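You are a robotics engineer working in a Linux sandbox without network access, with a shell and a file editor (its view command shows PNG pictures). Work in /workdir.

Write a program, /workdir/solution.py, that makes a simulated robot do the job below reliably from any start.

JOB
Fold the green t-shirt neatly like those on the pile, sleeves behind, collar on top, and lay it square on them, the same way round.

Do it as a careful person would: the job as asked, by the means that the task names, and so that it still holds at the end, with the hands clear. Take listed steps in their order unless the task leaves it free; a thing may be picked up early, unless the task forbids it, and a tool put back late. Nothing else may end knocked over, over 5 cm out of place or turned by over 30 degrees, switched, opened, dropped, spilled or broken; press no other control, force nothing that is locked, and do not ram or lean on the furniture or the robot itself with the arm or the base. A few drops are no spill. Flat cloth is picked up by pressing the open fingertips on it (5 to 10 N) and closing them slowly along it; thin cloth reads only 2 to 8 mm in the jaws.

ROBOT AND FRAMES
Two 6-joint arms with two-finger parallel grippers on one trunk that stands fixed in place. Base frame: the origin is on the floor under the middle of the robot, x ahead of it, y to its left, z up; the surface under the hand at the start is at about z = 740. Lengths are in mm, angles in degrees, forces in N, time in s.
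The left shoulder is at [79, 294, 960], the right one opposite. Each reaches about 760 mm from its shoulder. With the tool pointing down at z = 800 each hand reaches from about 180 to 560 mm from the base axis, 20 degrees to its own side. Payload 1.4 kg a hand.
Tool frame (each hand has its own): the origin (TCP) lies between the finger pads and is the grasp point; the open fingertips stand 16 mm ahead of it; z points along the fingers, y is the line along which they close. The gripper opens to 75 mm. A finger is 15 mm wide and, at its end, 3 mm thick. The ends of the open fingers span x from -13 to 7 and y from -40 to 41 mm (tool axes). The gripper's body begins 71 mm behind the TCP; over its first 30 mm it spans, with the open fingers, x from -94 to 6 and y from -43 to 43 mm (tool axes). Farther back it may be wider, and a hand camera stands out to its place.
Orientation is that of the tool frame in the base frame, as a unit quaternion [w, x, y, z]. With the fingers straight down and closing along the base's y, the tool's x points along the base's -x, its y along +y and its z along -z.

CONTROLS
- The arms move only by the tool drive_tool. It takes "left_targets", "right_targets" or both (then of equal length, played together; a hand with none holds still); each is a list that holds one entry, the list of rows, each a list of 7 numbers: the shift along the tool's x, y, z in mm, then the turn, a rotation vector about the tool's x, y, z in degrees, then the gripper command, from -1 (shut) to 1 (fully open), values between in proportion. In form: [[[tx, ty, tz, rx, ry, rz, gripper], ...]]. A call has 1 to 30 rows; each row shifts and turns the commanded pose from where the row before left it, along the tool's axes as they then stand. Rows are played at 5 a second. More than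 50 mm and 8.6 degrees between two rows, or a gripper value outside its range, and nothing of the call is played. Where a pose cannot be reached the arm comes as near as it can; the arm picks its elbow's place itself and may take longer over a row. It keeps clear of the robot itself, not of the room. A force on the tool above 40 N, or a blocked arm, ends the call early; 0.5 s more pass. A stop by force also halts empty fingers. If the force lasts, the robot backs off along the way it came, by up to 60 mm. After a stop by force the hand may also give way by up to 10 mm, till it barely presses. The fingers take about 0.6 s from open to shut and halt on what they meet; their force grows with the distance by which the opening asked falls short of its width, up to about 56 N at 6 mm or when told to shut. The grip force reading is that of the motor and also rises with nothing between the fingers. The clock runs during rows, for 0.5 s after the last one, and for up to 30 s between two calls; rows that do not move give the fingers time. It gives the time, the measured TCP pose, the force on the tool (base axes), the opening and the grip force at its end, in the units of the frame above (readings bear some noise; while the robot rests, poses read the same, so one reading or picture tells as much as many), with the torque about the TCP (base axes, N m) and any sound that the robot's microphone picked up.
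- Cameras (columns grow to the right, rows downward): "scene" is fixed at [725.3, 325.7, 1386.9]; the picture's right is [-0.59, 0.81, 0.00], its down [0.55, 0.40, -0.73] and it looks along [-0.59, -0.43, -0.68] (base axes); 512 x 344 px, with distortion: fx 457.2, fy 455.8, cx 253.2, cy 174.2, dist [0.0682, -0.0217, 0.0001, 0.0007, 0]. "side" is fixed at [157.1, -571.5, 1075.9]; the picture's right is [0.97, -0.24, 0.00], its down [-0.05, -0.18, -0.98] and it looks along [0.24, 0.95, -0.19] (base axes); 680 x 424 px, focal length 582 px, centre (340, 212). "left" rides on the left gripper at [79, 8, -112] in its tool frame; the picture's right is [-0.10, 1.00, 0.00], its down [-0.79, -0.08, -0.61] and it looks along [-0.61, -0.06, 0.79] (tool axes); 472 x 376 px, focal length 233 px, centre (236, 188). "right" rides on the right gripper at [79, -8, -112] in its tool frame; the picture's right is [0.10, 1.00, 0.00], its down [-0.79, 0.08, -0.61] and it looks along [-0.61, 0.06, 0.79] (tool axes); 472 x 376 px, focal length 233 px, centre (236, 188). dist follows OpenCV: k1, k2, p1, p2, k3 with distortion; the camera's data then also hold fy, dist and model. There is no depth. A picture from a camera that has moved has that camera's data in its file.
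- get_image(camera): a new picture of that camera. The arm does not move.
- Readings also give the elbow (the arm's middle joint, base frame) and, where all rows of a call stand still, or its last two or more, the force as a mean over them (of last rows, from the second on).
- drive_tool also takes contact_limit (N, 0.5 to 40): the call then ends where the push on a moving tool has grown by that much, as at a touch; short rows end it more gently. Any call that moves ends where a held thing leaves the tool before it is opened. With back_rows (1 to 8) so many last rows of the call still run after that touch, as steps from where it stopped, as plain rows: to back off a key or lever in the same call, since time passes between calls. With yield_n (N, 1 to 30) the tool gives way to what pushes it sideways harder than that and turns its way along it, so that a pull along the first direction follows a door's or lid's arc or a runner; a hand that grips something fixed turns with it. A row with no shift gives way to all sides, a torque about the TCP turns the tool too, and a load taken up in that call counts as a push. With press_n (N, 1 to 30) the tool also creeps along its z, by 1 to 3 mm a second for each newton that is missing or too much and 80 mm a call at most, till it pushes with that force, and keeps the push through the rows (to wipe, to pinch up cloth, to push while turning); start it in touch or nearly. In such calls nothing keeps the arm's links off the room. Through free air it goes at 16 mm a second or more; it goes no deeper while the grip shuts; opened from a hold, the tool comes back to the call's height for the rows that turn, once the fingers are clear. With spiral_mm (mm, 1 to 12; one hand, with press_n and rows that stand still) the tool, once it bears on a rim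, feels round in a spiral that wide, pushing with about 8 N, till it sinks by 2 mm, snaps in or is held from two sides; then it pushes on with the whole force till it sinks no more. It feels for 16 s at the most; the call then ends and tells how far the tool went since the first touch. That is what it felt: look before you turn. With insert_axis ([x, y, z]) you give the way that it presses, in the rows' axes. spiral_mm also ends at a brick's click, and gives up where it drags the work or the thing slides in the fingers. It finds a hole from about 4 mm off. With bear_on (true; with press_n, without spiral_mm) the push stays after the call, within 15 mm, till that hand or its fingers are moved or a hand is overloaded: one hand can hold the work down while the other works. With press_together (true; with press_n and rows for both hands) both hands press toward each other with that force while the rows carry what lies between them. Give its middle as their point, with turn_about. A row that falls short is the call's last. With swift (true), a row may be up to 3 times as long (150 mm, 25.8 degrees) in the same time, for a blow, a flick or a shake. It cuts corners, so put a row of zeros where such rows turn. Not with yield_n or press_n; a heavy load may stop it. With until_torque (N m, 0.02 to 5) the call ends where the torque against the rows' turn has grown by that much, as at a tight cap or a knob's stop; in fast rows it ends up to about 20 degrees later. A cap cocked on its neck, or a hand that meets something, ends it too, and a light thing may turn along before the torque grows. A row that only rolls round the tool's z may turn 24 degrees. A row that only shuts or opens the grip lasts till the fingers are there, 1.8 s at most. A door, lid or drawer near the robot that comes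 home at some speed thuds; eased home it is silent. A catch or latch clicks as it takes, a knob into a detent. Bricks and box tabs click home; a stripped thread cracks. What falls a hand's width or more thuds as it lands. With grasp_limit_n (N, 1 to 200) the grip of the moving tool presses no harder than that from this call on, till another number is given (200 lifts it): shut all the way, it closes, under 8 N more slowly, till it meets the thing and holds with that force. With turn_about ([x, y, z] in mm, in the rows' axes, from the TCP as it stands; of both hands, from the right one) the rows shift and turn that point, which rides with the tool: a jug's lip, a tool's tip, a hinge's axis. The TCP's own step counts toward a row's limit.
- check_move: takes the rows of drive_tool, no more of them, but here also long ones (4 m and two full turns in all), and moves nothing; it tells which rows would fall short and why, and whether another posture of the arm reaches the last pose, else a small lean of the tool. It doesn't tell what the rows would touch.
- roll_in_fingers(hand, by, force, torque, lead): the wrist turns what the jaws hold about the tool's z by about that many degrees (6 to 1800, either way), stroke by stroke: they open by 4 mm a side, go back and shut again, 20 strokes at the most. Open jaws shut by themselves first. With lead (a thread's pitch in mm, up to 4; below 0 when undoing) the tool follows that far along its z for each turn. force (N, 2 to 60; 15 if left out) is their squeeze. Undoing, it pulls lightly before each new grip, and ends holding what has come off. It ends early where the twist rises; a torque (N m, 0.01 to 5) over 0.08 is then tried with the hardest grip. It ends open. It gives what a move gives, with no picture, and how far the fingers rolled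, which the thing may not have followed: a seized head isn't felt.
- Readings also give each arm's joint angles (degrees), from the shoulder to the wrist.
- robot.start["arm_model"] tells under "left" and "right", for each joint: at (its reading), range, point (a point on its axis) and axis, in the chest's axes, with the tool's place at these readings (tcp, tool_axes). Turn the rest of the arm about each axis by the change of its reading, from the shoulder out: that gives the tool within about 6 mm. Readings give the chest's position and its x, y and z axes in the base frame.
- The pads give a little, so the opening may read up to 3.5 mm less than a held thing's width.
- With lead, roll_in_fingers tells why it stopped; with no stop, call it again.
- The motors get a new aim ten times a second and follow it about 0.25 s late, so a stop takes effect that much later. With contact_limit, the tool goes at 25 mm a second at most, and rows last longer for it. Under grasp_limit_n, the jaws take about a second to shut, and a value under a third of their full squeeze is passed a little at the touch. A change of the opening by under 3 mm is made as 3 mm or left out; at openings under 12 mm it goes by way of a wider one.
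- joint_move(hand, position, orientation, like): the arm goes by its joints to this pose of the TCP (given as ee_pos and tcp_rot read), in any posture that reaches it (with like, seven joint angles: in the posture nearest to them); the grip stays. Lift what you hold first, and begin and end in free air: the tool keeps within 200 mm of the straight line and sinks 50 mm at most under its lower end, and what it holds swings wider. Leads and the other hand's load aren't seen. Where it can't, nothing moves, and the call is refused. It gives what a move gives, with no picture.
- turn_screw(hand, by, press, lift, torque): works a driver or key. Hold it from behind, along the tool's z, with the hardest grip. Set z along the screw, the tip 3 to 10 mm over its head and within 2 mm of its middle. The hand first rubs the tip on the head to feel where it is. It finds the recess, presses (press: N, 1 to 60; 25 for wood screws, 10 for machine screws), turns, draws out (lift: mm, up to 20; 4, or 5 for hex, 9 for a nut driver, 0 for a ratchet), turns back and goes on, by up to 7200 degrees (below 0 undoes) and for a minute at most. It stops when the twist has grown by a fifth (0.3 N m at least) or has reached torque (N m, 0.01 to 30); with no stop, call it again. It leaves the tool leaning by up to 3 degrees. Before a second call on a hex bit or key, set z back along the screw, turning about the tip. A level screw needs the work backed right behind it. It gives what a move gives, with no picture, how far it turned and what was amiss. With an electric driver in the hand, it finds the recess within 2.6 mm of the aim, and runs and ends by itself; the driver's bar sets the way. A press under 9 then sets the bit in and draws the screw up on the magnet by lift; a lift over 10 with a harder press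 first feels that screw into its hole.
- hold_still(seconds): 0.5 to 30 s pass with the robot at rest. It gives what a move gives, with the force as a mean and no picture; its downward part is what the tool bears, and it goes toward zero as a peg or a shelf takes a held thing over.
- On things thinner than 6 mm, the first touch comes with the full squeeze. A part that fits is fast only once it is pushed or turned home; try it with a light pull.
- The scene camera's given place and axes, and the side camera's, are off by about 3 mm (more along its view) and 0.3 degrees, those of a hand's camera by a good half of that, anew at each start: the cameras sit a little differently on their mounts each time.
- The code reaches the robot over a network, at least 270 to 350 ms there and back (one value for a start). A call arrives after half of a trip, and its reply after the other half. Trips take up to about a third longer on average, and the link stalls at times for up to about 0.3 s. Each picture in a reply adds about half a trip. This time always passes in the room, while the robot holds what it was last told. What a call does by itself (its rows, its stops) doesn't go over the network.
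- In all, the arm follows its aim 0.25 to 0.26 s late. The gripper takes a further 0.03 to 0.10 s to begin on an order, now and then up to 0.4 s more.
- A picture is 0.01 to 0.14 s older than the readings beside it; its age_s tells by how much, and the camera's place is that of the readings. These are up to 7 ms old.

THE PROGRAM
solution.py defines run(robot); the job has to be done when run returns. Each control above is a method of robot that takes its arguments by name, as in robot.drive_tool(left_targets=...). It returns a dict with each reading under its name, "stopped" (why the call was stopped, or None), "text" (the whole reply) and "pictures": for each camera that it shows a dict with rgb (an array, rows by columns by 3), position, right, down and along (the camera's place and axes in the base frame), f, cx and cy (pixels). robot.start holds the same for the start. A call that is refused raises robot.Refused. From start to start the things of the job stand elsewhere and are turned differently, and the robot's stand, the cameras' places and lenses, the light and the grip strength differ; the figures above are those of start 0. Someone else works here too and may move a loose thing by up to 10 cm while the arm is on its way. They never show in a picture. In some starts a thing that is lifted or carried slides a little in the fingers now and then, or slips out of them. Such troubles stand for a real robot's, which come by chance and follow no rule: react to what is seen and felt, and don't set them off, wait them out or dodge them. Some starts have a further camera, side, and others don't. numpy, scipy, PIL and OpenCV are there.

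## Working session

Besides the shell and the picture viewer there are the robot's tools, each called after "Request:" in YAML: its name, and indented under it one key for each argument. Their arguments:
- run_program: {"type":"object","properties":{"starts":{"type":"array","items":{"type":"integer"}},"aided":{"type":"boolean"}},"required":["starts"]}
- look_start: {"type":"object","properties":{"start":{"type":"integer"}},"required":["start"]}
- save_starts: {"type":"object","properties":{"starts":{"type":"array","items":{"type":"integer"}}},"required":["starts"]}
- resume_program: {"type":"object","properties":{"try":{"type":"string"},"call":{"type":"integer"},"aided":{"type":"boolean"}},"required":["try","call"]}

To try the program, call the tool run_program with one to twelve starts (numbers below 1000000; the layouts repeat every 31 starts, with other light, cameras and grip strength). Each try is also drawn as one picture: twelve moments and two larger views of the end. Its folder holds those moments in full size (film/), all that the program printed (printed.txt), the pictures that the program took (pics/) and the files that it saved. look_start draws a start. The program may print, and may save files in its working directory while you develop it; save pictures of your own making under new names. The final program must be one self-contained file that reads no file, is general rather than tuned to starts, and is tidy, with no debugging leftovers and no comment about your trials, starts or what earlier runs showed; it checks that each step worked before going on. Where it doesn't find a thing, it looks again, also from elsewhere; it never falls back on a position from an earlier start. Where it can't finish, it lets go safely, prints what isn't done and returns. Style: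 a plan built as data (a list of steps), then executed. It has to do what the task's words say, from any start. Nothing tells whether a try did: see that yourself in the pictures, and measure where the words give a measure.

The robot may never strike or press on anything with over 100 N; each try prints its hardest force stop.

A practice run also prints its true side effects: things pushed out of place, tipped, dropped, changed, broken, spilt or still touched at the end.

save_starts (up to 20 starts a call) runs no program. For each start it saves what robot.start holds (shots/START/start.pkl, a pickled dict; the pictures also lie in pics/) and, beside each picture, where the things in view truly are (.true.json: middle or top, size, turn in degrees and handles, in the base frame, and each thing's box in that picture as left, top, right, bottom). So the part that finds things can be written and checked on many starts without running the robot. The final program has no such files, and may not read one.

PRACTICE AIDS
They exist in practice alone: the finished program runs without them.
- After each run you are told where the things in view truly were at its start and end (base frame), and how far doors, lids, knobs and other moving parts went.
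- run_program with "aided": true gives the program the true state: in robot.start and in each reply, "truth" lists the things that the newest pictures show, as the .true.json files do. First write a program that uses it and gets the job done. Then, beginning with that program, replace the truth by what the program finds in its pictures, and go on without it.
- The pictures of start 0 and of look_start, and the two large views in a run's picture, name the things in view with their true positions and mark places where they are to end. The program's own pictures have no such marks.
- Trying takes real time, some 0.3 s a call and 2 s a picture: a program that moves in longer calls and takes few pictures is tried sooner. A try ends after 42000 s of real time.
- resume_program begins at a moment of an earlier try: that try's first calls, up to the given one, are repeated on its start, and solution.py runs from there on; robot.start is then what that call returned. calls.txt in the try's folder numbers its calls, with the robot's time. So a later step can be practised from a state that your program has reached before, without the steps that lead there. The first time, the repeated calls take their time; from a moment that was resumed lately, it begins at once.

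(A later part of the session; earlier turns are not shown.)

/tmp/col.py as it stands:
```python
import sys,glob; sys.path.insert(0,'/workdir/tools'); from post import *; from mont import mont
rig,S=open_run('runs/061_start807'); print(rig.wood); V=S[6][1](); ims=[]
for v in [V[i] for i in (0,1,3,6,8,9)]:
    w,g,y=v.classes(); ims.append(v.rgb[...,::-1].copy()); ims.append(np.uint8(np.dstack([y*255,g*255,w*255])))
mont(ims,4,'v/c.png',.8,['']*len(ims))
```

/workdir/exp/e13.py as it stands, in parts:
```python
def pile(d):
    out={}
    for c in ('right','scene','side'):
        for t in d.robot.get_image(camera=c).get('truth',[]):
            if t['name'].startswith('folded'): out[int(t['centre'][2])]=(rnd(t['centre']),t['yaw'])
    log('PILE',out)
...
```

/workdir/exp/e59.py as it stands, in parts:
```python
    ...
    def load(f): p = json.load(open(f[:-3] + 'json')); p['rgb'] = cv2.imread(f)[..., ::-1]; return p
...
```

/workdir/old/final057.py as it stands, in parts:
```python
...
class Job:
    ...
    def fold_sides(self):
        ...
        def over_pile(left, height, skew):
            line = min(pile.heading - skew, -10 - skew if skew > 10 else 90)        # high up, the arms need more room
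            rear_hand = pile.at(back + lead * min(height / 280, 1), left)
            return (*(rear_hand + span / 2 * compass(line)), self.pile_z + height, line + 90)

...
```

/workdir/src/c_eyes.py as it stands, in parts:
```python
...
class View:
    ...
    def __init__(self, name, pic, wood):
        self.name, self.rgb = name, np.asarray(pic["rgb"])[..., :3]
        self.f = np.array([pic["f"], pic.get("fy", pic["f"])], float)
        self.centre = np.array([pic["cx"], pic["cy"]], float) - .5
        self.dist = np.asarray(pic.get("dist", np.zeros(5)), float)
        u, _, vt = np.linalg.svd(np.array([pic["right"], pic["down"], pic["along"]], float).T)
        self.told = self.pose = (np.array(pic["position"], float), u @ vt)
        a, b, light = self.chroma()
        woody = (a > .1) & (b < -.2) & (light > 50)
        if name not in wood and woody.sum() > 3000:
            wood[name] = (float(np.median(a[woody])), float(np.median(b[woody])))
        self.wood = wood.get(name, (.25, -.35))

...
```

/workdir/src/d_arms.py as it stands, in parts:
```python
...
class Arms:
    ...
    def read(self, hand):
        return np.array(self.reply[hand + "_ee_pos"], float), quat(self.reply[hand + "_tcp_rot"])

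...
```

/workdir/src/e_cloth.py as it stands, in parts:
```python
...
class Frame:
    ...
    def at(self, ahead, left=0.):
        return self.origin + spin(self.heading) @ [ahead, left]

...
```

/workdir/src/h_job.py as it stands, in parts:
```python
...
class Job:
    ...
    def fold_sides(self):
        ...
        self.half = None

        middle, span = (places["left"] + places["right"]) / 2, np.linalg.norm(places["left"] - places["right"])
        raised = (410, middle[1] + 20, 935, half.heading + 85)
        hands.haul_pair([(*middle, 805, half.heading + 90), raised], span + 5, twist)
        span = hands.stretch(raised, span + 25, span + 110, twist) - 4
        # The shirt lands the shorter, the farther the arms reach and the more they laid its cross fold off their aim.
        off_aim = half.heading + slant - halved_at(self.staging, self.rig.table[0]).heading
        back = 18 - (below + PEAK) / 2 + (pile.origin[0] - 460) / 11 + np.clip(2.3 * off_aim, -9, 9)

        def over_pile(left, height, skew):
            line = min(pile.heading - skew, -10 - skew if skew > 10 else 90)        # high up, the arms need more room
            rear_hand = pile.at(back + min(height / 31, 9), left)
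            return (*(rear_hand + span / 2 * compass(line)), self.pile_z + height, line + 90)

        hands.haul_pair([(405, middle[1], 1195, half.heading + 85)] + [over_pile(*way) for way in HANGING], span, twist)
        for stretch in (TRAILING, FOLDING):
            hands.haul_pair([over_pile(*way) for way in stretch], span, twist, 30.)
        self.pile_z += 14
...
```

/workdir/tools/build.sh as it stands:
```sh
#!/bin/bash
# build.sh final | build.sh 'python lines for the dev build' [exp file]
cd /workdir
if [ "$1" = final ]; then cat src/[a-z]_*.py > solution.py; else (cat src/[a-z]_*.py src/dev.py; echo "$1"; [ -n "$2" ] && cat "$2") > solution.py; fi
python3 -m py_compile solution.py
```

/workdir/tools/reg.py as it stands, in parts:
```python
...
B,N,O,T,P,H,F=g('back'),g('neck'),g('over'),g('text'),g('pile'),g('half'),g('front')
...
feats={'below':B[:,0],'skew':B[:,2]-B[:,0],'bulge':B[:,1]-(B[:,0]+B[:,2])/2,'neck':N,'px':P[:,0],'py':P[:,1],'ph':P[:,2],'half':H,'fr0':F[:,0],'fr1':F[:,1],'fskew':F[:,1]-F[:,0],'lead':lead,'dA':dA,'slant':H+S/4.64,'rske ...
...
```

```bash
cd /workdir; cat > /tmp/ref.py <<'E'
import glob,cv2,numpy as np,os,pickle
def chroma(rgb):
    im=cv2.GaussianBlur(rgb.astype(np.float32),(0,0),.7)+4
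    return np.log(im[...,0]/im[...,1]),np.log(im[...,2]/im[...,1]),im[...,1]
def old(rgb):
    a,b,l=chroma(rgb); w=(a>.1)&(b<-.2)&(l>50)
    return (np.median(a[w]),np.median(b[w]),w.sum()) if w.sum()>3000 else (np.nan,np.nan,w.sum())
def new(rgb):
    a,b,l=chroma(rgb); w=(a>-.02)&(a-b>.25)&(l>50)
    if w.sum()<=3000: return (np.nan,np.nan,w.sum())
    return (np.median(a[w]),np.median(b[w]),w.sum())
rows=[]
items=[]
for f in sorted(glob.glob('shots/*/start.pkl')):
    s=pickle.load(open(f,'rb'))
    for h in('left','right','scene'): items.append((f.split('/')[1],h,np.asarray(s['pictures'][h]['rgb'])[...,:3]))
for d in sorted(glob.glob('runs/0[456]*')):
    for h in('left','right','scene'):
        f=d+'/pics/000_%s.png'%h
        if os.path.exists(f): items.append((d[5:],h,cv2.imread(f)[...,::-1]))
print(len(items))
R=[]
for k,h,im in items:
    o,n=old(im),new(im); R.append((*o,*n))
    if not(abs(o[0]-n[0])<.012 and abs(o[1]-n[1])<.012): print(k,h,np.round(o,3),np.round(n,3))
R=np.array(R); print(np.nanpercentile(R,[0,2,50,98,100],axis=0).round(3)); print(np.nanstd(R,axis=0).round(3))
E
python3 -c "
import numpy as np; np.set_printoptions(suppress=True); exec(open('/tmp/ref.py').read())"
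```

```text
324
11 scene [    0.296    -0.401 45054.   ] [     0.166     -0.331 100650.   ]
24 scene [    0.314    -0.359 46289.   ] [    0.276    -0.331 81074.   ]
048_start762 right [    0.236    -0.371 62065.   ] [    0.231    -0.355 77559.   ]
048_start774 right [    0.333    -0.378 99266.   ] [     0.323     -0.365 136264.   ]
051_start765 scene [    0.246    -0.394 33285.   ] [    0.237    -0.363 43610.   ]
051_start773 right [    0.166    -0.255 59811.   ] [    0.16     -0.242 73649.   ]
052_start779 left [    0.278    -0.447 92273.   ] [     0.271     -0.428 117317.   ]
052_start779 right [    0.263    -0.454 58061.   ] [    0.246    -0.413 83750.   ]
052_start779 scene [    0.244    -0.398 47325.   ] [    0.223    -0.371 74905.   ]
052_start784 scene [    0.267    -0.397 54508.   ] [    0.256    -0.377 88660.   ]
054_start93 scene [    0.278    -0.391 44910.   ] [    0.263    -0.356 75032.   ]
055_start93 scene [    0.278    -0.391 44910.   ] [    0.263    -0.356 75032.   ]
057_start788 scene [    0.327    -0.397 49722.   ] [     0.2       -0.358 119681.   ]
057_start791 right [    0.323    -0.436 76880.   ] [     0.291     -0.403 124325.   ]
057_start796 right [    0.268    -0.367 60853.   ] [    0.261    -0.353 72500.   ]
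057_start796 scene [    0.286    -0.424 44539.   ] [    0.271    -0.396 65878.   ]
057_start797 right [    0.275    -0.419 69016.   ] [    0.266    -0.397 88951.   ]
058_start803 scene [    0.259    -0.399 46079.   ] [    0.252    -0.382 58148.   ]
058_start808 right [    0.347    -0.388 76790.   ] [     0.306     -0.384 140915.   ]
061_start807 right [  nan   nan 1880.] [    0.073    -0.283 61281.   ]
061_start819 scene [    0.26     -0.447 38872.   ] [    0.249    -0.427 55421.   ]
061_start839 right [    0.274    -0.376 74474.   ] [    0.262    -0.36  95291.   ]
061_start892 left [    0.278    -0.432 72955.   ] [    0.269    -0.418 94031.   ]
061_start892 right [    0.273    -0.396 79004.   ] [    0.264    -0.375 99033.   ]
061_start892 scene [    0.261    -0.394 41911.   ] [    0.254    -0.38  51620.   ]
[[     0.132     -0.454   1880.         0.073     -0.44   27854.   ]
 [     0.149     -0.425  36061.56       0.147     -0.413  41502.84 ]
 [     0.219     -0.348  73246.         0.217     -0.345  76825.   ]
 [     0.285     -0.266  97840.48       0.272     -0.263 103678.6  ]
 [     0.347     -0.214 101659.         0.323     -0.207 140915.   ]]
[    0.034     0.039 17782.879     0.032     0.037 18412.35 ]
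```

```bash
cd /workdir; python3 - <<'E'
import numpy as np; np.set_printoptions(suppress=True)
s=open('/tmp/ref.py').read()
s=s.replace("w=(a>-.02)&(a-b>.25)&(l>50)","warm=np.where(l>50,a-b,-1); w=warm>max(np.percentile(warm,92)-.2,.15)")
exec(s)
D=R[:,3:5]-R[:,0:2]; print(np.nanpercentile(D,[0,2,50,98,100],axis=0).round(4))
E
```

```text
324
061_start807 right [  nan   nan 1880.] [    0.07     -0.272 72336.   ]
[[     0.132     -0.454   1880.         0.07      -0.461  26517.   ]
 [     0.149     -0.425  36061.56       0.147     -0.427  37300.24 ]
 [     0.219     -0.348  73246.         0.219     -0.349  72846.5  ]
 [     0.285     -0.266  97840.48       0.286     -0.263  96729.84 ]
 [     0.347     -0.214 101659.         0.349     -0.206 100558.   ]]
[    0.034     0.039 17782.879     0.035     0.041 17088.516]
[[-0.0049 -0.007 ]
 [-0.0013 -0.0054]
 [ 0.0002 -0.0007]
 [ 0.0014  0.0028]
 [ 0.0033  0.0113]]
```

```bash
cd /workdir; python3 - <<'E'
import sys; sys.path.insert(0,'tools'); from sub import sub
sub('src/c_eyes.py',("""        woody = (a > .1) & (b < -.2) & (light > 50)
""","""        warmth = np.where(light > 50, a - b, -1)
        woody = warmth > max(np.percentile(warmth, 92) - .2, .15)       # under any colour cast, the wood is the warmest
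"""))
E
rm -f runs/061_start807/rigx.npy runs/061_start807/rear.pkl runs/061_start807/top*; python3 /tmp/col.py; cat tools/ev.sh; cat tools/reg.py; cat tools/rear.py
```

```text
{'left': (0.2255949229001999, -0.369598925113678), 'right': (0.06960459053516388, -0.27247804403305054), 'scene': (0.26334086060523987, -0.40522775053977966)}
#!/bin/bash
cd /workdir; D=(runs/$1_*); (python3 tools/post.py ${D[@]:0:6} & python3 tools/post.py ${D[@]:6}; wait); python3 tools/fin2.py ${D[@]}; (python3 tools/rear.py ${D[@]:0:6} & python3 tools/rear.py ${D[@]:6}; wait) | sort
import glob,pickle,numpy as np,itertools
D=[(f,pickle.load(open(f,'rb'))) for f in sorted(glob.glob('runs/*/rear.pkl'))]
run=np.array([int(f[5:8]) for f,_ in D]); dev=(run<52)*1.
g=lambda k:np.array([r[k] for _,r in D],float)
B,N,O,T,P,H,F=g('back'),g('neck'),g('over'),g('text'),g('pile'),g('half'),g('front')
X0=np.array([np.load(f[:-8]+'rigx.npy') for f,_ in D])
back=np.where(run<57,14,16+(P[:,0]-460)/9)-(B[:,0]+266)/2; lead=np.where(run<57,0,np.clip(8+.5*(B[:,2]-B[:,0])-.3*N,-4,22))
S=B[:,2]-B[:,0]; back=np.where(run<58,back,np.where(run==58,20,18)-(B[:,0]+266)/2+(P[:,0]-460)/11+np.clip(2.3*(H+np.clip(S/4.64,-5,5)+21),-9,9)); lead=np.where(run<58,lead,9); dA=np.where(run<58,0,-.1*N+.39*S+2)
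extra=back-14+(B[:,0]+266)/2
feats={'below':B[:,0],'skew':B[:,2]-B[:,0],'bulge':B[:,1]-(B[:,0]+B[:,2])/2,'neck':N,'px':P[:,0],'py':P[:,1],'ph':P[:,2],'half':H,'fr0':F[:,0],'fr1':F[:,1],'fskew':F[:,1]-F[:,0],'lead':lead,'dA':dA,'slant':H+S/4.64,'rskew':B[:,1]-B[:,0]}
rigf={'x%d'%i:X0[:,i]/X0[:,i].std() for i in range(X0.shape[1]) if X0[:,i].std()>0}
def fit(y,names):
    ok=np.isfinite(y); A={**feats,**rigf}
    X=np.c_[np.ones(len(y)),dev,np.array([A[n]-A[n].mean() for n in names]).T.reshape(len(y),-1)][ok]; y=y[ok]
    c,*_=np.linalg.lstsq(X,y,rcond=None); r=y-X@c; Hh=np.diag(X@np.linalg.pinv(X)); s=np.sqrt((r**2).sum()/(len(y)-X.shape[1])); se=s*np.sqrt(np.diag(np.linalg.pinv(X.T@X)))
    return np.sqrt(np.mean((r/(1-Hh))**2)),' '.join('%s %.2f±%.2f'%z for z in zip(['c','dev']+list(names),c,se))
if __name__=='__main__':
  for n,y in [('rearL',O[:,0]-extra),('rearR',O[:,2]-extra),('offset',(O[:,:3].mean(1)-O[:,3:7].mean(1))/2+extra),('text',T[:,0]-extra)]:
    if n.startswith('rear'): y=y+2*extra
    print('==',n,'%.1f'%fit(y,[])[0])
    for k in (1,2,3):
        for l,s in sorted(fit(y,c) for c in itertools.combinations(feats,k))[:3]: print('   %.1f %s'%(l,s))
    for l,s in sorted(fit(y,['skew','lead',c]) for c in rigf)[:3]: print('   R %.1f %s'%(l,s))
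import sys,re,glob,os,pickle; sys.path.insert(0,'/workdir/tools'); from post import *
from scipy import ndimage as ndi
globals().update({k:G[k] for k in 'Frame TopView patches find_pile outside_box read_lettering wrap Shirt footprint Blob spin'.split()})
def ext(c,F,a,l,da,dl):
    t=np.arange(100,260.); P=F.origin+np.c_[a+da*t,l+dl*t]@spin(F.heading).T; v=ndi.map_coordinates(c*1.,[(960-P[:,0])/2,(760-P[:,1])/2],order=1); return 100+int(np.argmax(v<.5))
def outline(c,F): return np.array([ext(c,F,0,l,-1,0) for l in(110,0,-110)]+[max(ext(c,F,0,l,1,0) for l in R) for R in (range(110,135,4),range(40,105,3),range(-105,-40,3),range(-135,-110,4))]+[ext(c,F,a,0,0,-1) for a in(-130,110)])
def one(d):
    f=d+'/rear.pkl'
    if os.path.exists(f): return pickle.load(open(f,'rb'))
    r={}
    if os.path.exists(d+'/log.txt'):
        L=open(d+'/log.txt').read(); s=L[L.index('== fold_sides'):]; fr=lambda m:Frame((int(m[1]),int(m[2])),float(m[3]))
        P=fr(re.search(r'pile \[(\d+), (-?\d+)\] (\S+)',s)); line=fr(re.search(r'shirt \[(\d+), (-?\d+)\] (\S+)',s)); text=fr(re.search(r'shirt \[(\d+), (-?\d+)\] (\S+)',s[s.index('== smooth'):]))
        rig=G['Rig'].__new__(G['Rig']); rig.__dict__.update(pickle.load(open(d+'/rig.pkl','rb'))); np.save(d+'/rigx.npy',rig.x)
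        z=np.load(sorted(glob.glob(d+'/top*_fetch_pile.npz'))[-1]); bare=z['cloth']; stack=np.load(sorted(glob.glob(d+'/top*_smooth.npz'))[-1])['cloth']
        rig,S=open_run(d); V=[g for c,g in S if c==z['calls'][0]][0]()
        H=re.findall(r'\| l \[(.*?)\] l(\d+).*?g(\S+) \| r \[(.*?)\] l(\d+)',s[s.index('# span'):])[:3]
        r['hands']=[[*P.local(np.array(eval(h[0]))[:2]),eval(h[0])[2]-eval(h[3])[2],*P.local(np.array(eval(h[3]))[:2])] for h in H]; r['span']=int(re.search(r'# span (\d+)',s)[1]); r['gap']=float(H[0][2])
        r['pinch']=[eval(m) for m in re.findall(r"pinched \[\('\w+', \[.*?\], -?\d+, (\[.*?\])",s)]
    else:
        rig,S=open_run(d); n=int(re.search(r'(\d+) c\d+ stack',open(d+'/post.txt').read())[1]); V=S[n-1][1](); W=S[n][1]()
        bare=TopView(V,rig.table,776).cloth; ts=TopView(W,rig.table,790); stack=ts.cloth; P=find_pile(bare&footprint(find_pile(stack).outline(25)))
        F=sorted(glob.glob(d+'/pics/*.png')); F=[f for f in F if '/000_' not in f]; calls=[int(l.split()[0]) for l in open(d+'/calls.txt') if 'get_image' in l]
        def letters(V,c,z,mask):
            f=F[calls.index(c)+10]; sign=np.median(TopView(V,rig.table,z).print_on(mask),0)
            R=[x for x in (read_lettering(v,sign,z) for v in V+[rig.view(f[:-4].split('_')[-1],load(f))]) if x]; return R[0] if R else None
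        line=letters(V,S[n-1][0],749,~footprint(P.outline(60))); text=letters(W,S[n][0],801,stack) or letters(S[n+1][1](),calls[calls.index(S[n+1][0])+6],801,stack)
    h=Shirt(patches(TopView(V,rig.table).cloth&~footprint(P.box(385,312)))[0],[line])
    r.update(pile=[*P.origin,P.heading],back=[h.room(0,l,180) for l in(-133,0,133)],neck=h.neck(),over=outline(stack,P)-outline(bare,P),text=[*P.local(text.origin),wrap(text.heading-P.heading)] if text else [np.nan]*3,half=h.heading,
             front=[h.room(0,l,0) for l in (.7*h.neck()-133,133)])
    pickle.dump(r,open(f,'wb')); return r
if __name__=='__main__':
    R=lambda x:str(np.round(np.nan_to_num(x,nan=999)).astype(int).tolist()).replace(' ','')
    for d in sys.argv[1:]:
        r=one(d); print(d[-12:-9],d[-3:],'P',R(r['pile']),'back',R(r['back']),'n',r['neck'],'fr',R(r['front']),'OVER',R(r['over'][:3]),R(r['over'][3:7]),R(r['over'][7:]),'text',R(r['text']),*(['sp',r['span'],R(r['hands'][1]),R(r['hands'][2][0]),R(r['pinch'])] if 'span' in r else []),flush=True)
```

View /workdir/v/c.png

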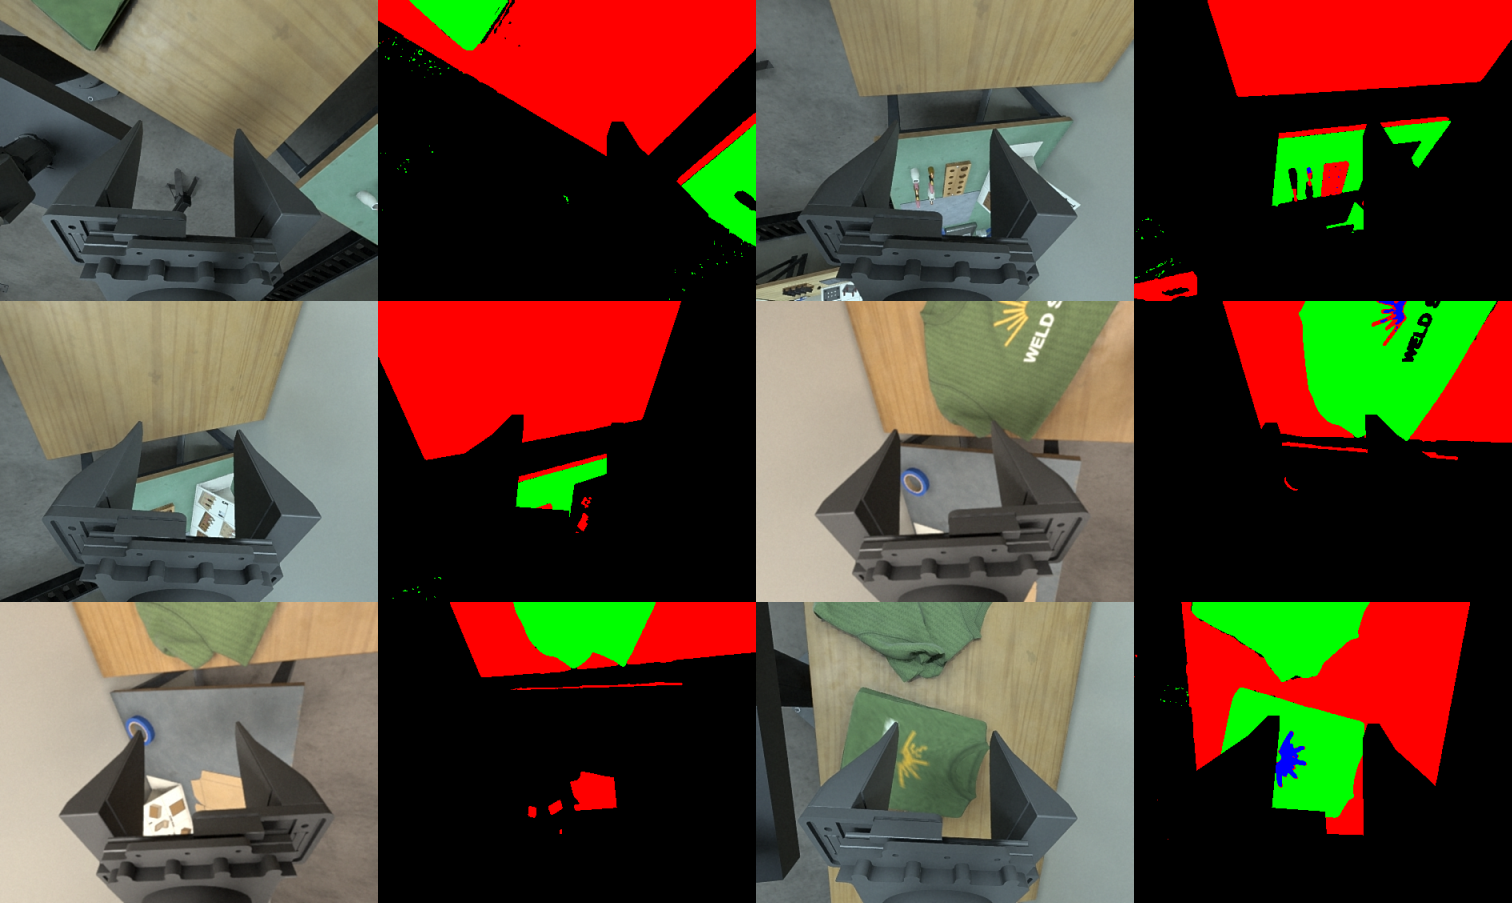

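```bash
cd /workdir; python3 tools/post.py runs/061_start807; python3 tools/rear.py runs/058_* runs/061_* 2>&1 | tail -30; cat runs/061_start807/post.txt
```

```text
058 782 P [467,-228,-9] back [94,92,88] n -8 fr [229,238] OVER [2,-2,-4] [20,12,11,11] [4,4] text [-76,-3,1]
058 800 P [440,-190,-9] back [96,91,86] n -16 fr [224,249] OVER [0,-2,0] [20,10,9,10] [4,1] text [-77,-5,1]
058 801 P [469,-213,-18] back [113,103,87] n -16 fr [229,239] OVER [-4,-4,-2] [23,13,16,6] [0,0] text [-73,6,1]
058 802 P [491,-199,-14] back [90,89,79] n -8 fr [238,255] OVER [-2,-5,-3] [22,14,4,14] [0,6] text [-79,-11,4]
058 803 P [441,-218,-12] back [90,93,92] n -16 fr [222,238] OVER [-4,-4,-4] [22,18,16,20] [6,6] text [-70,-3,0]
058 804 P [439,-215,-9] back [98,95,88] n -22 fr [225,251] OVER [14,6,8] [6,0,2,5] [2,0] text [-88,-2,0]
058 805 P [475,-212,-15] back [101,98,91] n -6 fr [227,242] OVER [17,6,2] [7,-4,-1,0] [8,5] text [-85,-6,3]
058 808 P [445,-208,-11] back [98,102,94] n -18 fr [222,232] OVER [23,12,4] [10,4,8,6] [4,9] text [-82,1,0]
058 811 P [480,-197,-10] back [95,98,95] n 2 fr [240,240] OVER [7,4,0] [6,7,8,12] [10,6] text [-82,-17,2]
058 818 P [501,-213,-14] back [90,95,90] n 6 fr [236,249] OVER [0,-4,-2] [23,18,13,10] [6,10] text [-79,-6,1]
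058 821 P [440,-209,-3] back [88,93,93] n -6 fr [234,232] OVER [19,3,4] [16,6,1,6] [12,2] text [-83,-11,-1]
Traceback (most recent call last):
  File "/workdir/tools/rear.py", line 35, in <module>
    r=one(d); print(d[-12:-9],d[-3:],'P',R(r['pile']),'back',R(r['back']),'n',r['neck'],'fr',R(r['front']),'OVER',R(r['over'][:3]),R(r['over'][3:7]),R(r['over'][7:]),'text',R(r['text']),*(['sp',r['span'],R(r['hands'][1]),R(r['hands'][2][0]),R(r['pinch'])] if 'span' in r else []),flush=True)
  File "/workdir/tools/rear.py", line 21, in one
    rig,S=open_run(d); n=int(re.search(r'(\d+) c\d+ stack',open(d+'/post.txt').read())[1]); V=S[n-1][1](); W=S[n][1]()
                             ~~~~~~~~~~~~~~~~~~~~~~~~~~~~~~~~~~~~~~~~~~~~~~~~~~~~~~~~~^^^
TypeError: 'NoneType' object is not subscriptable
0 c32 x pile [412, -485] 2 L345 W275 neck5 fill0.97
1 c56 x pile [412, -485] 3 L345 W274 neck5 fill0.97
2 c87 x pile [533, 83] -96 L587 W389 neck-15 fill1.01
3 c108 x pile [454, 104] -87 L608 W447 neck7 fill0.99
4 c140 x pile [412, -485] 3 L345 W274 neck4 fill0.97
5 c167 x pile [413, -437] 2 L345 W273 neck6 fill0.97
6 c191 x pile [437, -201] -12 L343 W275 neck2 fill0.98
7 c234 stack pile [429, -200] -12 L351 W282 neck-1 fill0.98
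8 c251 stack pile [429, -200] -11 L350 W282 neck-0 fill0.98
9 c288 stack pile [429, -316] -11 L350 W281 neck-3 fill0.98
10 c315 stack pile [412, -388] -22 L348 W285 neck-3 fill0.98
11 c342 stack pile [399, -458] -3 L350 W282 neck2 fill0.98
12 c369 stack pile [399, -488] 4 L350 W283 neck3 fill0.99
```

```bash
cd /workdir; python3 tools/rear.py runs/061_* 2>&1 | tail -30; python3 - <<'E'
import sys; sys.path.insert(0,'tools')
from reg import *
feats['phx']=np.clip(P[:,2]+10,0,None)
sel=run>=58
for nm,y in (('rearL',O[:,0]),('rearM',O[:,1]),('rearR',O[:,2]),('frontL',O[:,3]),('frontR',O[:,6])):
    y=np.where(sel,y,np.nan)
    print(nm, np.nanmean(y).round(1), np.nanstd(y).round(1), fit(y,[]))
    for k in (1,2):
        for l,s in sorted(fit(y,c) for c in itertools.combinations([f for f in feats if f!='lead'],k))[:3]: print('   %.1f %s'%(l,s))
    print('   >>',fit(y,['phx']))
E
```

```text
061 806 P [475,-207,-1] back [99,97,90] n -6 fr [238,237] OVER [26,10,2] [-4,-6,2,8] [6,0] text [-92,-9,1]
061 807 P [439,-201,-12] back [100,92,87] n -28 fr [223,241] OVER [19,12,10] [0,-3,-6,-5] [8,0] text [-92,-4,1]
061 814 P [443,-177,-6] back [97,95,89] n -14 fr [229,247] OVER [11,2,-2] [13,8,6,2] [4,2] text [-80,-1,0]
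061 819 P [459,-186,-2] back [97,103,98] n -4 fr [240,244] OVER [12,6,4] [14,14,9,15] [6,5] text [-80,-9,-1]
061 826 P [447,-220,-12] back [95,93,89] n -10 fr [236,240] OVER [14,6,1] [3,-4,-1,2] [9,2] text [-88,-7,2]
061 834 P [440,-221,-11] back [102,103,97] n -6 fr [217,241] OVER [12,5,0] [25,14,8,4] [3,9] text [-74,-2,0]
061 835 P [438,-219,-10] back [95,92,84] n -20 fr [221,242] OVER [14,2,1] [8,3,4,7] [4,0] text [-85,-1,1]
061 839 P [453,-196,-12] back [95,94,93] n -4 fr [243,238] OVER [11,5,8] [17,7,10,8] [-6,-2] text [-82,7,-1]
061 852 P [438,-210,-4] back [90,92,86] n -18 fr [230,238] OVER [18,12,10] [2,3,-2,5] [20,2] text [-93,-15,1]
061 857 P [442,-176,-12] back [99,94,86] n -14 fr [223,238] OVER [2,10,17] [5,1,1,2] [5,8] text [-87,-4,2]
061 861 P [462,-185,3] back [79,84,81] n -8 fr [236,249] OVER [20,4,-2] [-2,-10,-6,-2] [2,6] text [-96,-2,3]
061 892 P [450,-215,-9] back [92,91,88] n -10 fr [246,247] OVER [12,2,-2] [16,10,9,13] [0,2] text [-88,-5,4]
rearL 10.6 8.7 (np.float64(9.060859426882143), 'c 10.57±1.89 dev 0.00±0.00')
   7.8 c 9.93±1.63 dev 0.00±0.00 ph 0.99±0.33
   8.1 c 9.76±1.71 dev 0.00±0.00 phx 1.18±0.46
   9.0 c 10.53±1.84 dev 0.00±0.00 fr1 -0.46±0.32
   7.6 c 9.90±1.56 dev 0.00±0.00 ph 0.98±0.32 fr1 -0.45±0.27
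   7.8 c 9.72±1.64 dev 0.00±nan fr1 -0.47±0.28 phx 1.18±0.44
   7.9 c 9.43±1.70 dev -0.00±0.00 py -0.12±0.12 ph 1.10±0.35
   >> (np.float64(8.131674516944674), 'c 9.76±1.71 dev 0.00±0.00 phx 1.18±0.46')
rearM 3.7 5.3 (np.float64(5.5080707126185855), 'c 3.74±1.15 dev 0.00±0.00')
   5.2 c 3.71±1.06 dev 0.00±0.00 fr1 -0.39±0.18
   5.3 c 3.37±1.09 dev 0.00±0.00 px -0.12±0.06
   5.5 c 3.53±1.13 dev 0.00±0.00 ph 0.33±0.23
   5.1 c 4.12±1.06 dev 0.00±nan py 0.11±0.07 fr1 -0.46±0.18
   5.1 c 3.44±1.05 dev -0.00±0.00 px -0.09±0.06 fr1 -0.31±0.19
   5.1 c 3.50±1.04 dev 0.00±0.00 ph 0.32±0.21 fr1 -0.39±0.18
   >> (np.float64(5.572847427139963), 'c 3.51±1.17 dev 0.00±0.00 phx 0.33±0.32')
rearR 2.2 5.2 (np.float64(5.4598459094897445), 'c 2.17±1.14 dev 0.00±0.00')
   5.1 c 1.79±1.07 dev 0.00±0.00 px -0.12±0.06
   5.3 c 2.10±1.09 dev 0.00±0.00 neck -0.24±0.14
   5.4 c 2.15±1.11 dev 0.00±0.00 fr1 -0.28±0.19
   5.1 c 1.83±1.07 dev -0.00±0.00 px -0.11±0.06 fr1 -0.17±0.19
   5.2 c 1.89±1.09 dev 0.00±0.00 px -0.13±0.06 fskew -0.09±0.12
   5.2 c 2.08±1.07 dev 0.00±0.00 neck -0.23±0.14 fr1 -0.26±0.18
   >> (np.float64(5.675326894541526), 'c 2.20±1.19 dev 0.00±0.00 phx -0.04±0.32')
frontL 11.8 8.7 (np.float64(9.10181164420642), 'c 11.83±1.90 dev 0.00±0.00')
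   8.5 c 12.35±1.75 dev 0.00±0.00 ph -0.81±0.36
   8.6 c 12.52±1.79 dev 0.00±0.00 phx -1.02±0.48
   9.1 c 11.92±1.88 dev 0.00±0.00 neck 0.30±0.24
   8.3 c 11.91±1.69 dev -0.00±0.00 ph -1.16±0.39 rskew 0.80±0.46
   8.3 c 12.49±1.69 dev 0.00±nan neck 0.35±0.22 ph -0.86±0.35
   8.4 c 12.73±1.71 dev 0.00±nan neck 0.38±0.22 phx -1.15±0.47
   >> (np.float64(8.563809423748273), 'c 12.52±1.79 dev 0.00±0.00 phx -1.02±0.48')
frontR 6.9 5.7 (np.float64(5.961307749365455), 'c 6.91±1.24 dev 0.00±0.00')
   5.6 c 6.38±1.19 dev 0.00±0.00 slant 1.32±0.65
   5.9 c 6.99±1.20 dev 0.00±0.00 neck 0.25±0.16
   5.9 c 6.52±1.22 dev 0.00±0.00 rskew 0.48±0.29
   5.6 c 6.64±1.19 dev -0.00±nan px 0.08±0.06 slant 1.30±0.64
   5.7 c 6.53±1.19 dev 0.00±0.00 neck 0.17±0.16 slant 1.10±0.68
   5.8 c 6.66±1.25 dev 0.00±0.00 fr0 0.13±0.16 slant 1.12±0.70
   >> (np.float64(6.374769333528962), 'c 7.06±1.29 dev 0.00±0.00 phx -0.21±0.35')/workdir/tools/reg.py:15: RuntimeWarning: invalid value encountered in sqrt
  c,*_=np.linalg.lstsq(X,y,rcond=None); r=y-X@c; Hh=np.diag(X@np.linalg.pinv(X)); s=np.sqrt((r**2).sum()/(len(y)-X.shape[1])); se=s*np.sqrt(np.diag(np.linalg.pinv(X.T@X)))
```

```bash
cd /workdir; python3 - <<'E'
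import sys; sys.path.insert(0,'tools'); from sub import sub
sub('src/h_job.py',("""np.clip(2.3 * off_aim, -9, 9)
""","""np.clip(2.3 * off_aim, -9, 9)
        lead = np.clip(17 + .8 * pile.heading, 4, 18)       # the hanging flap lags behind the hands by this much
"""),("pile.at(back + min(height / 31, 9), left)","pile.at(back + lead * min(height / 280, 1), left)"))
E
tools/build.sh ''; awk 'length>120' src/[a-z]_*.py; (python3 tools/dry.py 0 1 2 3 4 5 6 7 8 9 10 11 12 13 14 15 > /tmp/d1.txt 2>&1 & python3 tools/dry.py 16 17 18 19 20 21 22 23 24 25 26 27 28 29 30 > /tmp/d2.txt 2>&1; wait); cat /tmp/d1.txt /tmp/d2.txt | cut -c1-220; tools/build.sh final
```

```text
0 sim 378 awake 103 cpu 14 [] staging [470, -200] -10.0;  ; ;  home [-9, -16] 6
1 sim 377 awake 133 cpu 12 [] staging [450, -180] -10.0;  ; ;  home [-30, -15] 4
2 sim 391 awake 102 cpu 13 [] staging [450, -210] -10.0;  ; ;  home [-20, -16] 3
3 sim 421 awake 102 cpu 13 [] staging [440, -170] -10.0;  ; ;  home [-18, -21] 1
4 sim 376 awake 118 cpu 12 [] staging [460, -190] -10.0;  ; ;  home [-25, -21] 3
5 sim 378 awake 119 cpu 11 [] staging [480, -200] -10.0;  ; ;  home [-15, -12] 5
6 sim 406 awake 102 cpu 13 [] staging [460, -190] -10.0;  ; ;  home [-13, -19] 7
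7 sim 379 awake 103 cpu 13 [] staging [440, -190] -6.0;  ; ;  home [-16, -20] 5
8 sim 380 awake 119 cpu 13 [] staging [460, -190] -10.0;  ; ;  home [-34, -16] 2
9 sim 422 awake 102 cpu 12 [] staging [440, -180] -10.0;  ; ;  home [-12, -18] 4
10 sim 376 awake 102 cpu 13 [] staging [490, -190] -10.0;  ; ;  home [-16, -2] 7
11 sim 407 awake 103 cpu 12 [] staging [460, -220] -14.0;  ; ;  home [-16, -17] 7
12 sim 418 awake 117 cpu 13 [] staging [490, -190] -10.0;  ; ;  home [-13, -12] 4
13 sim 382 awake 103 cpu 12 [] staging [450, -180] -10.0;  ; ;  home [-14, -22] 5
14 sim 416 awake 116 cpu 13 [] staging [440, -170] -10.0;  ; ;  home [-25, -10] 4
15 sim 353 awake 102 cpu 8 [] staging [440, -200] -10.0;  ; ;  home [-21, -11] 0
16 sim 405 awake 117 cpu 14 [] staging [440, -210] -10.0;  ; ;  home [-30, -24] -2
17 sim 425 awake 104 cpu 13 [] staging [480, -190] -10.0;  ; ;  home [-10, -20] 6
18 sim 378 awake 102 cpu 12 [] staging [480, -200] -10.0;  ; ;  home [-11, -21] 5
19 sim 393 awake 118 cpu 13 [] staging [440, -170] -10.0;  ; ;  home [-1, -3] -16
20 sim 377 awake 103 cpu 13 [] staging [460, -200] -10.0;  ; ;  home [-17, 3] 5
21 sim 423 awake 103 cpu 14 [] staging [460, -190] -6.0;  ; ;  home [-13, -18] 4
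22 sim 421 awake 103 cpu 13 [] staging [450, -180] -10.0;  ; ;  home [-16, -9] 4
23 sim 425 awake 103 cpu 13 [] staging [490, -190] -10.0;  ; ;  home [-12, -21] 9
24 sim 350 awake 117 cpu 11 [] staging [450, -210] -10.0;  ; ;  home [-21, -7] 2
25 sim 377 awake 103 cpu 14 [] staging [440, -180] -10.0;  ; ;  home [-17, -14] 4
26 sim 407 awake 102 cpu 14 [] staging [450, -220] -14.0;  ; ;  home [-16, -5] 9
27 sim 377 awake 117 cpu 12 [] staging [470, -200] -10.0;  ; ;  home [-13, -16] 7
28 sim 408 awake 103 cpu 11 [] staging [440, -210] -10.0;  ; ;  home [-14, -15] 4
29 sim 378 awake 102 cpu 11 [] staging [440, -210] -10.0;  ; ;  home [-15, -11] 5
30 sim 408 awake 103 cpu 11 [] staging [450, -180] -10.0;  ; ;  home [-10, -17] 7
```

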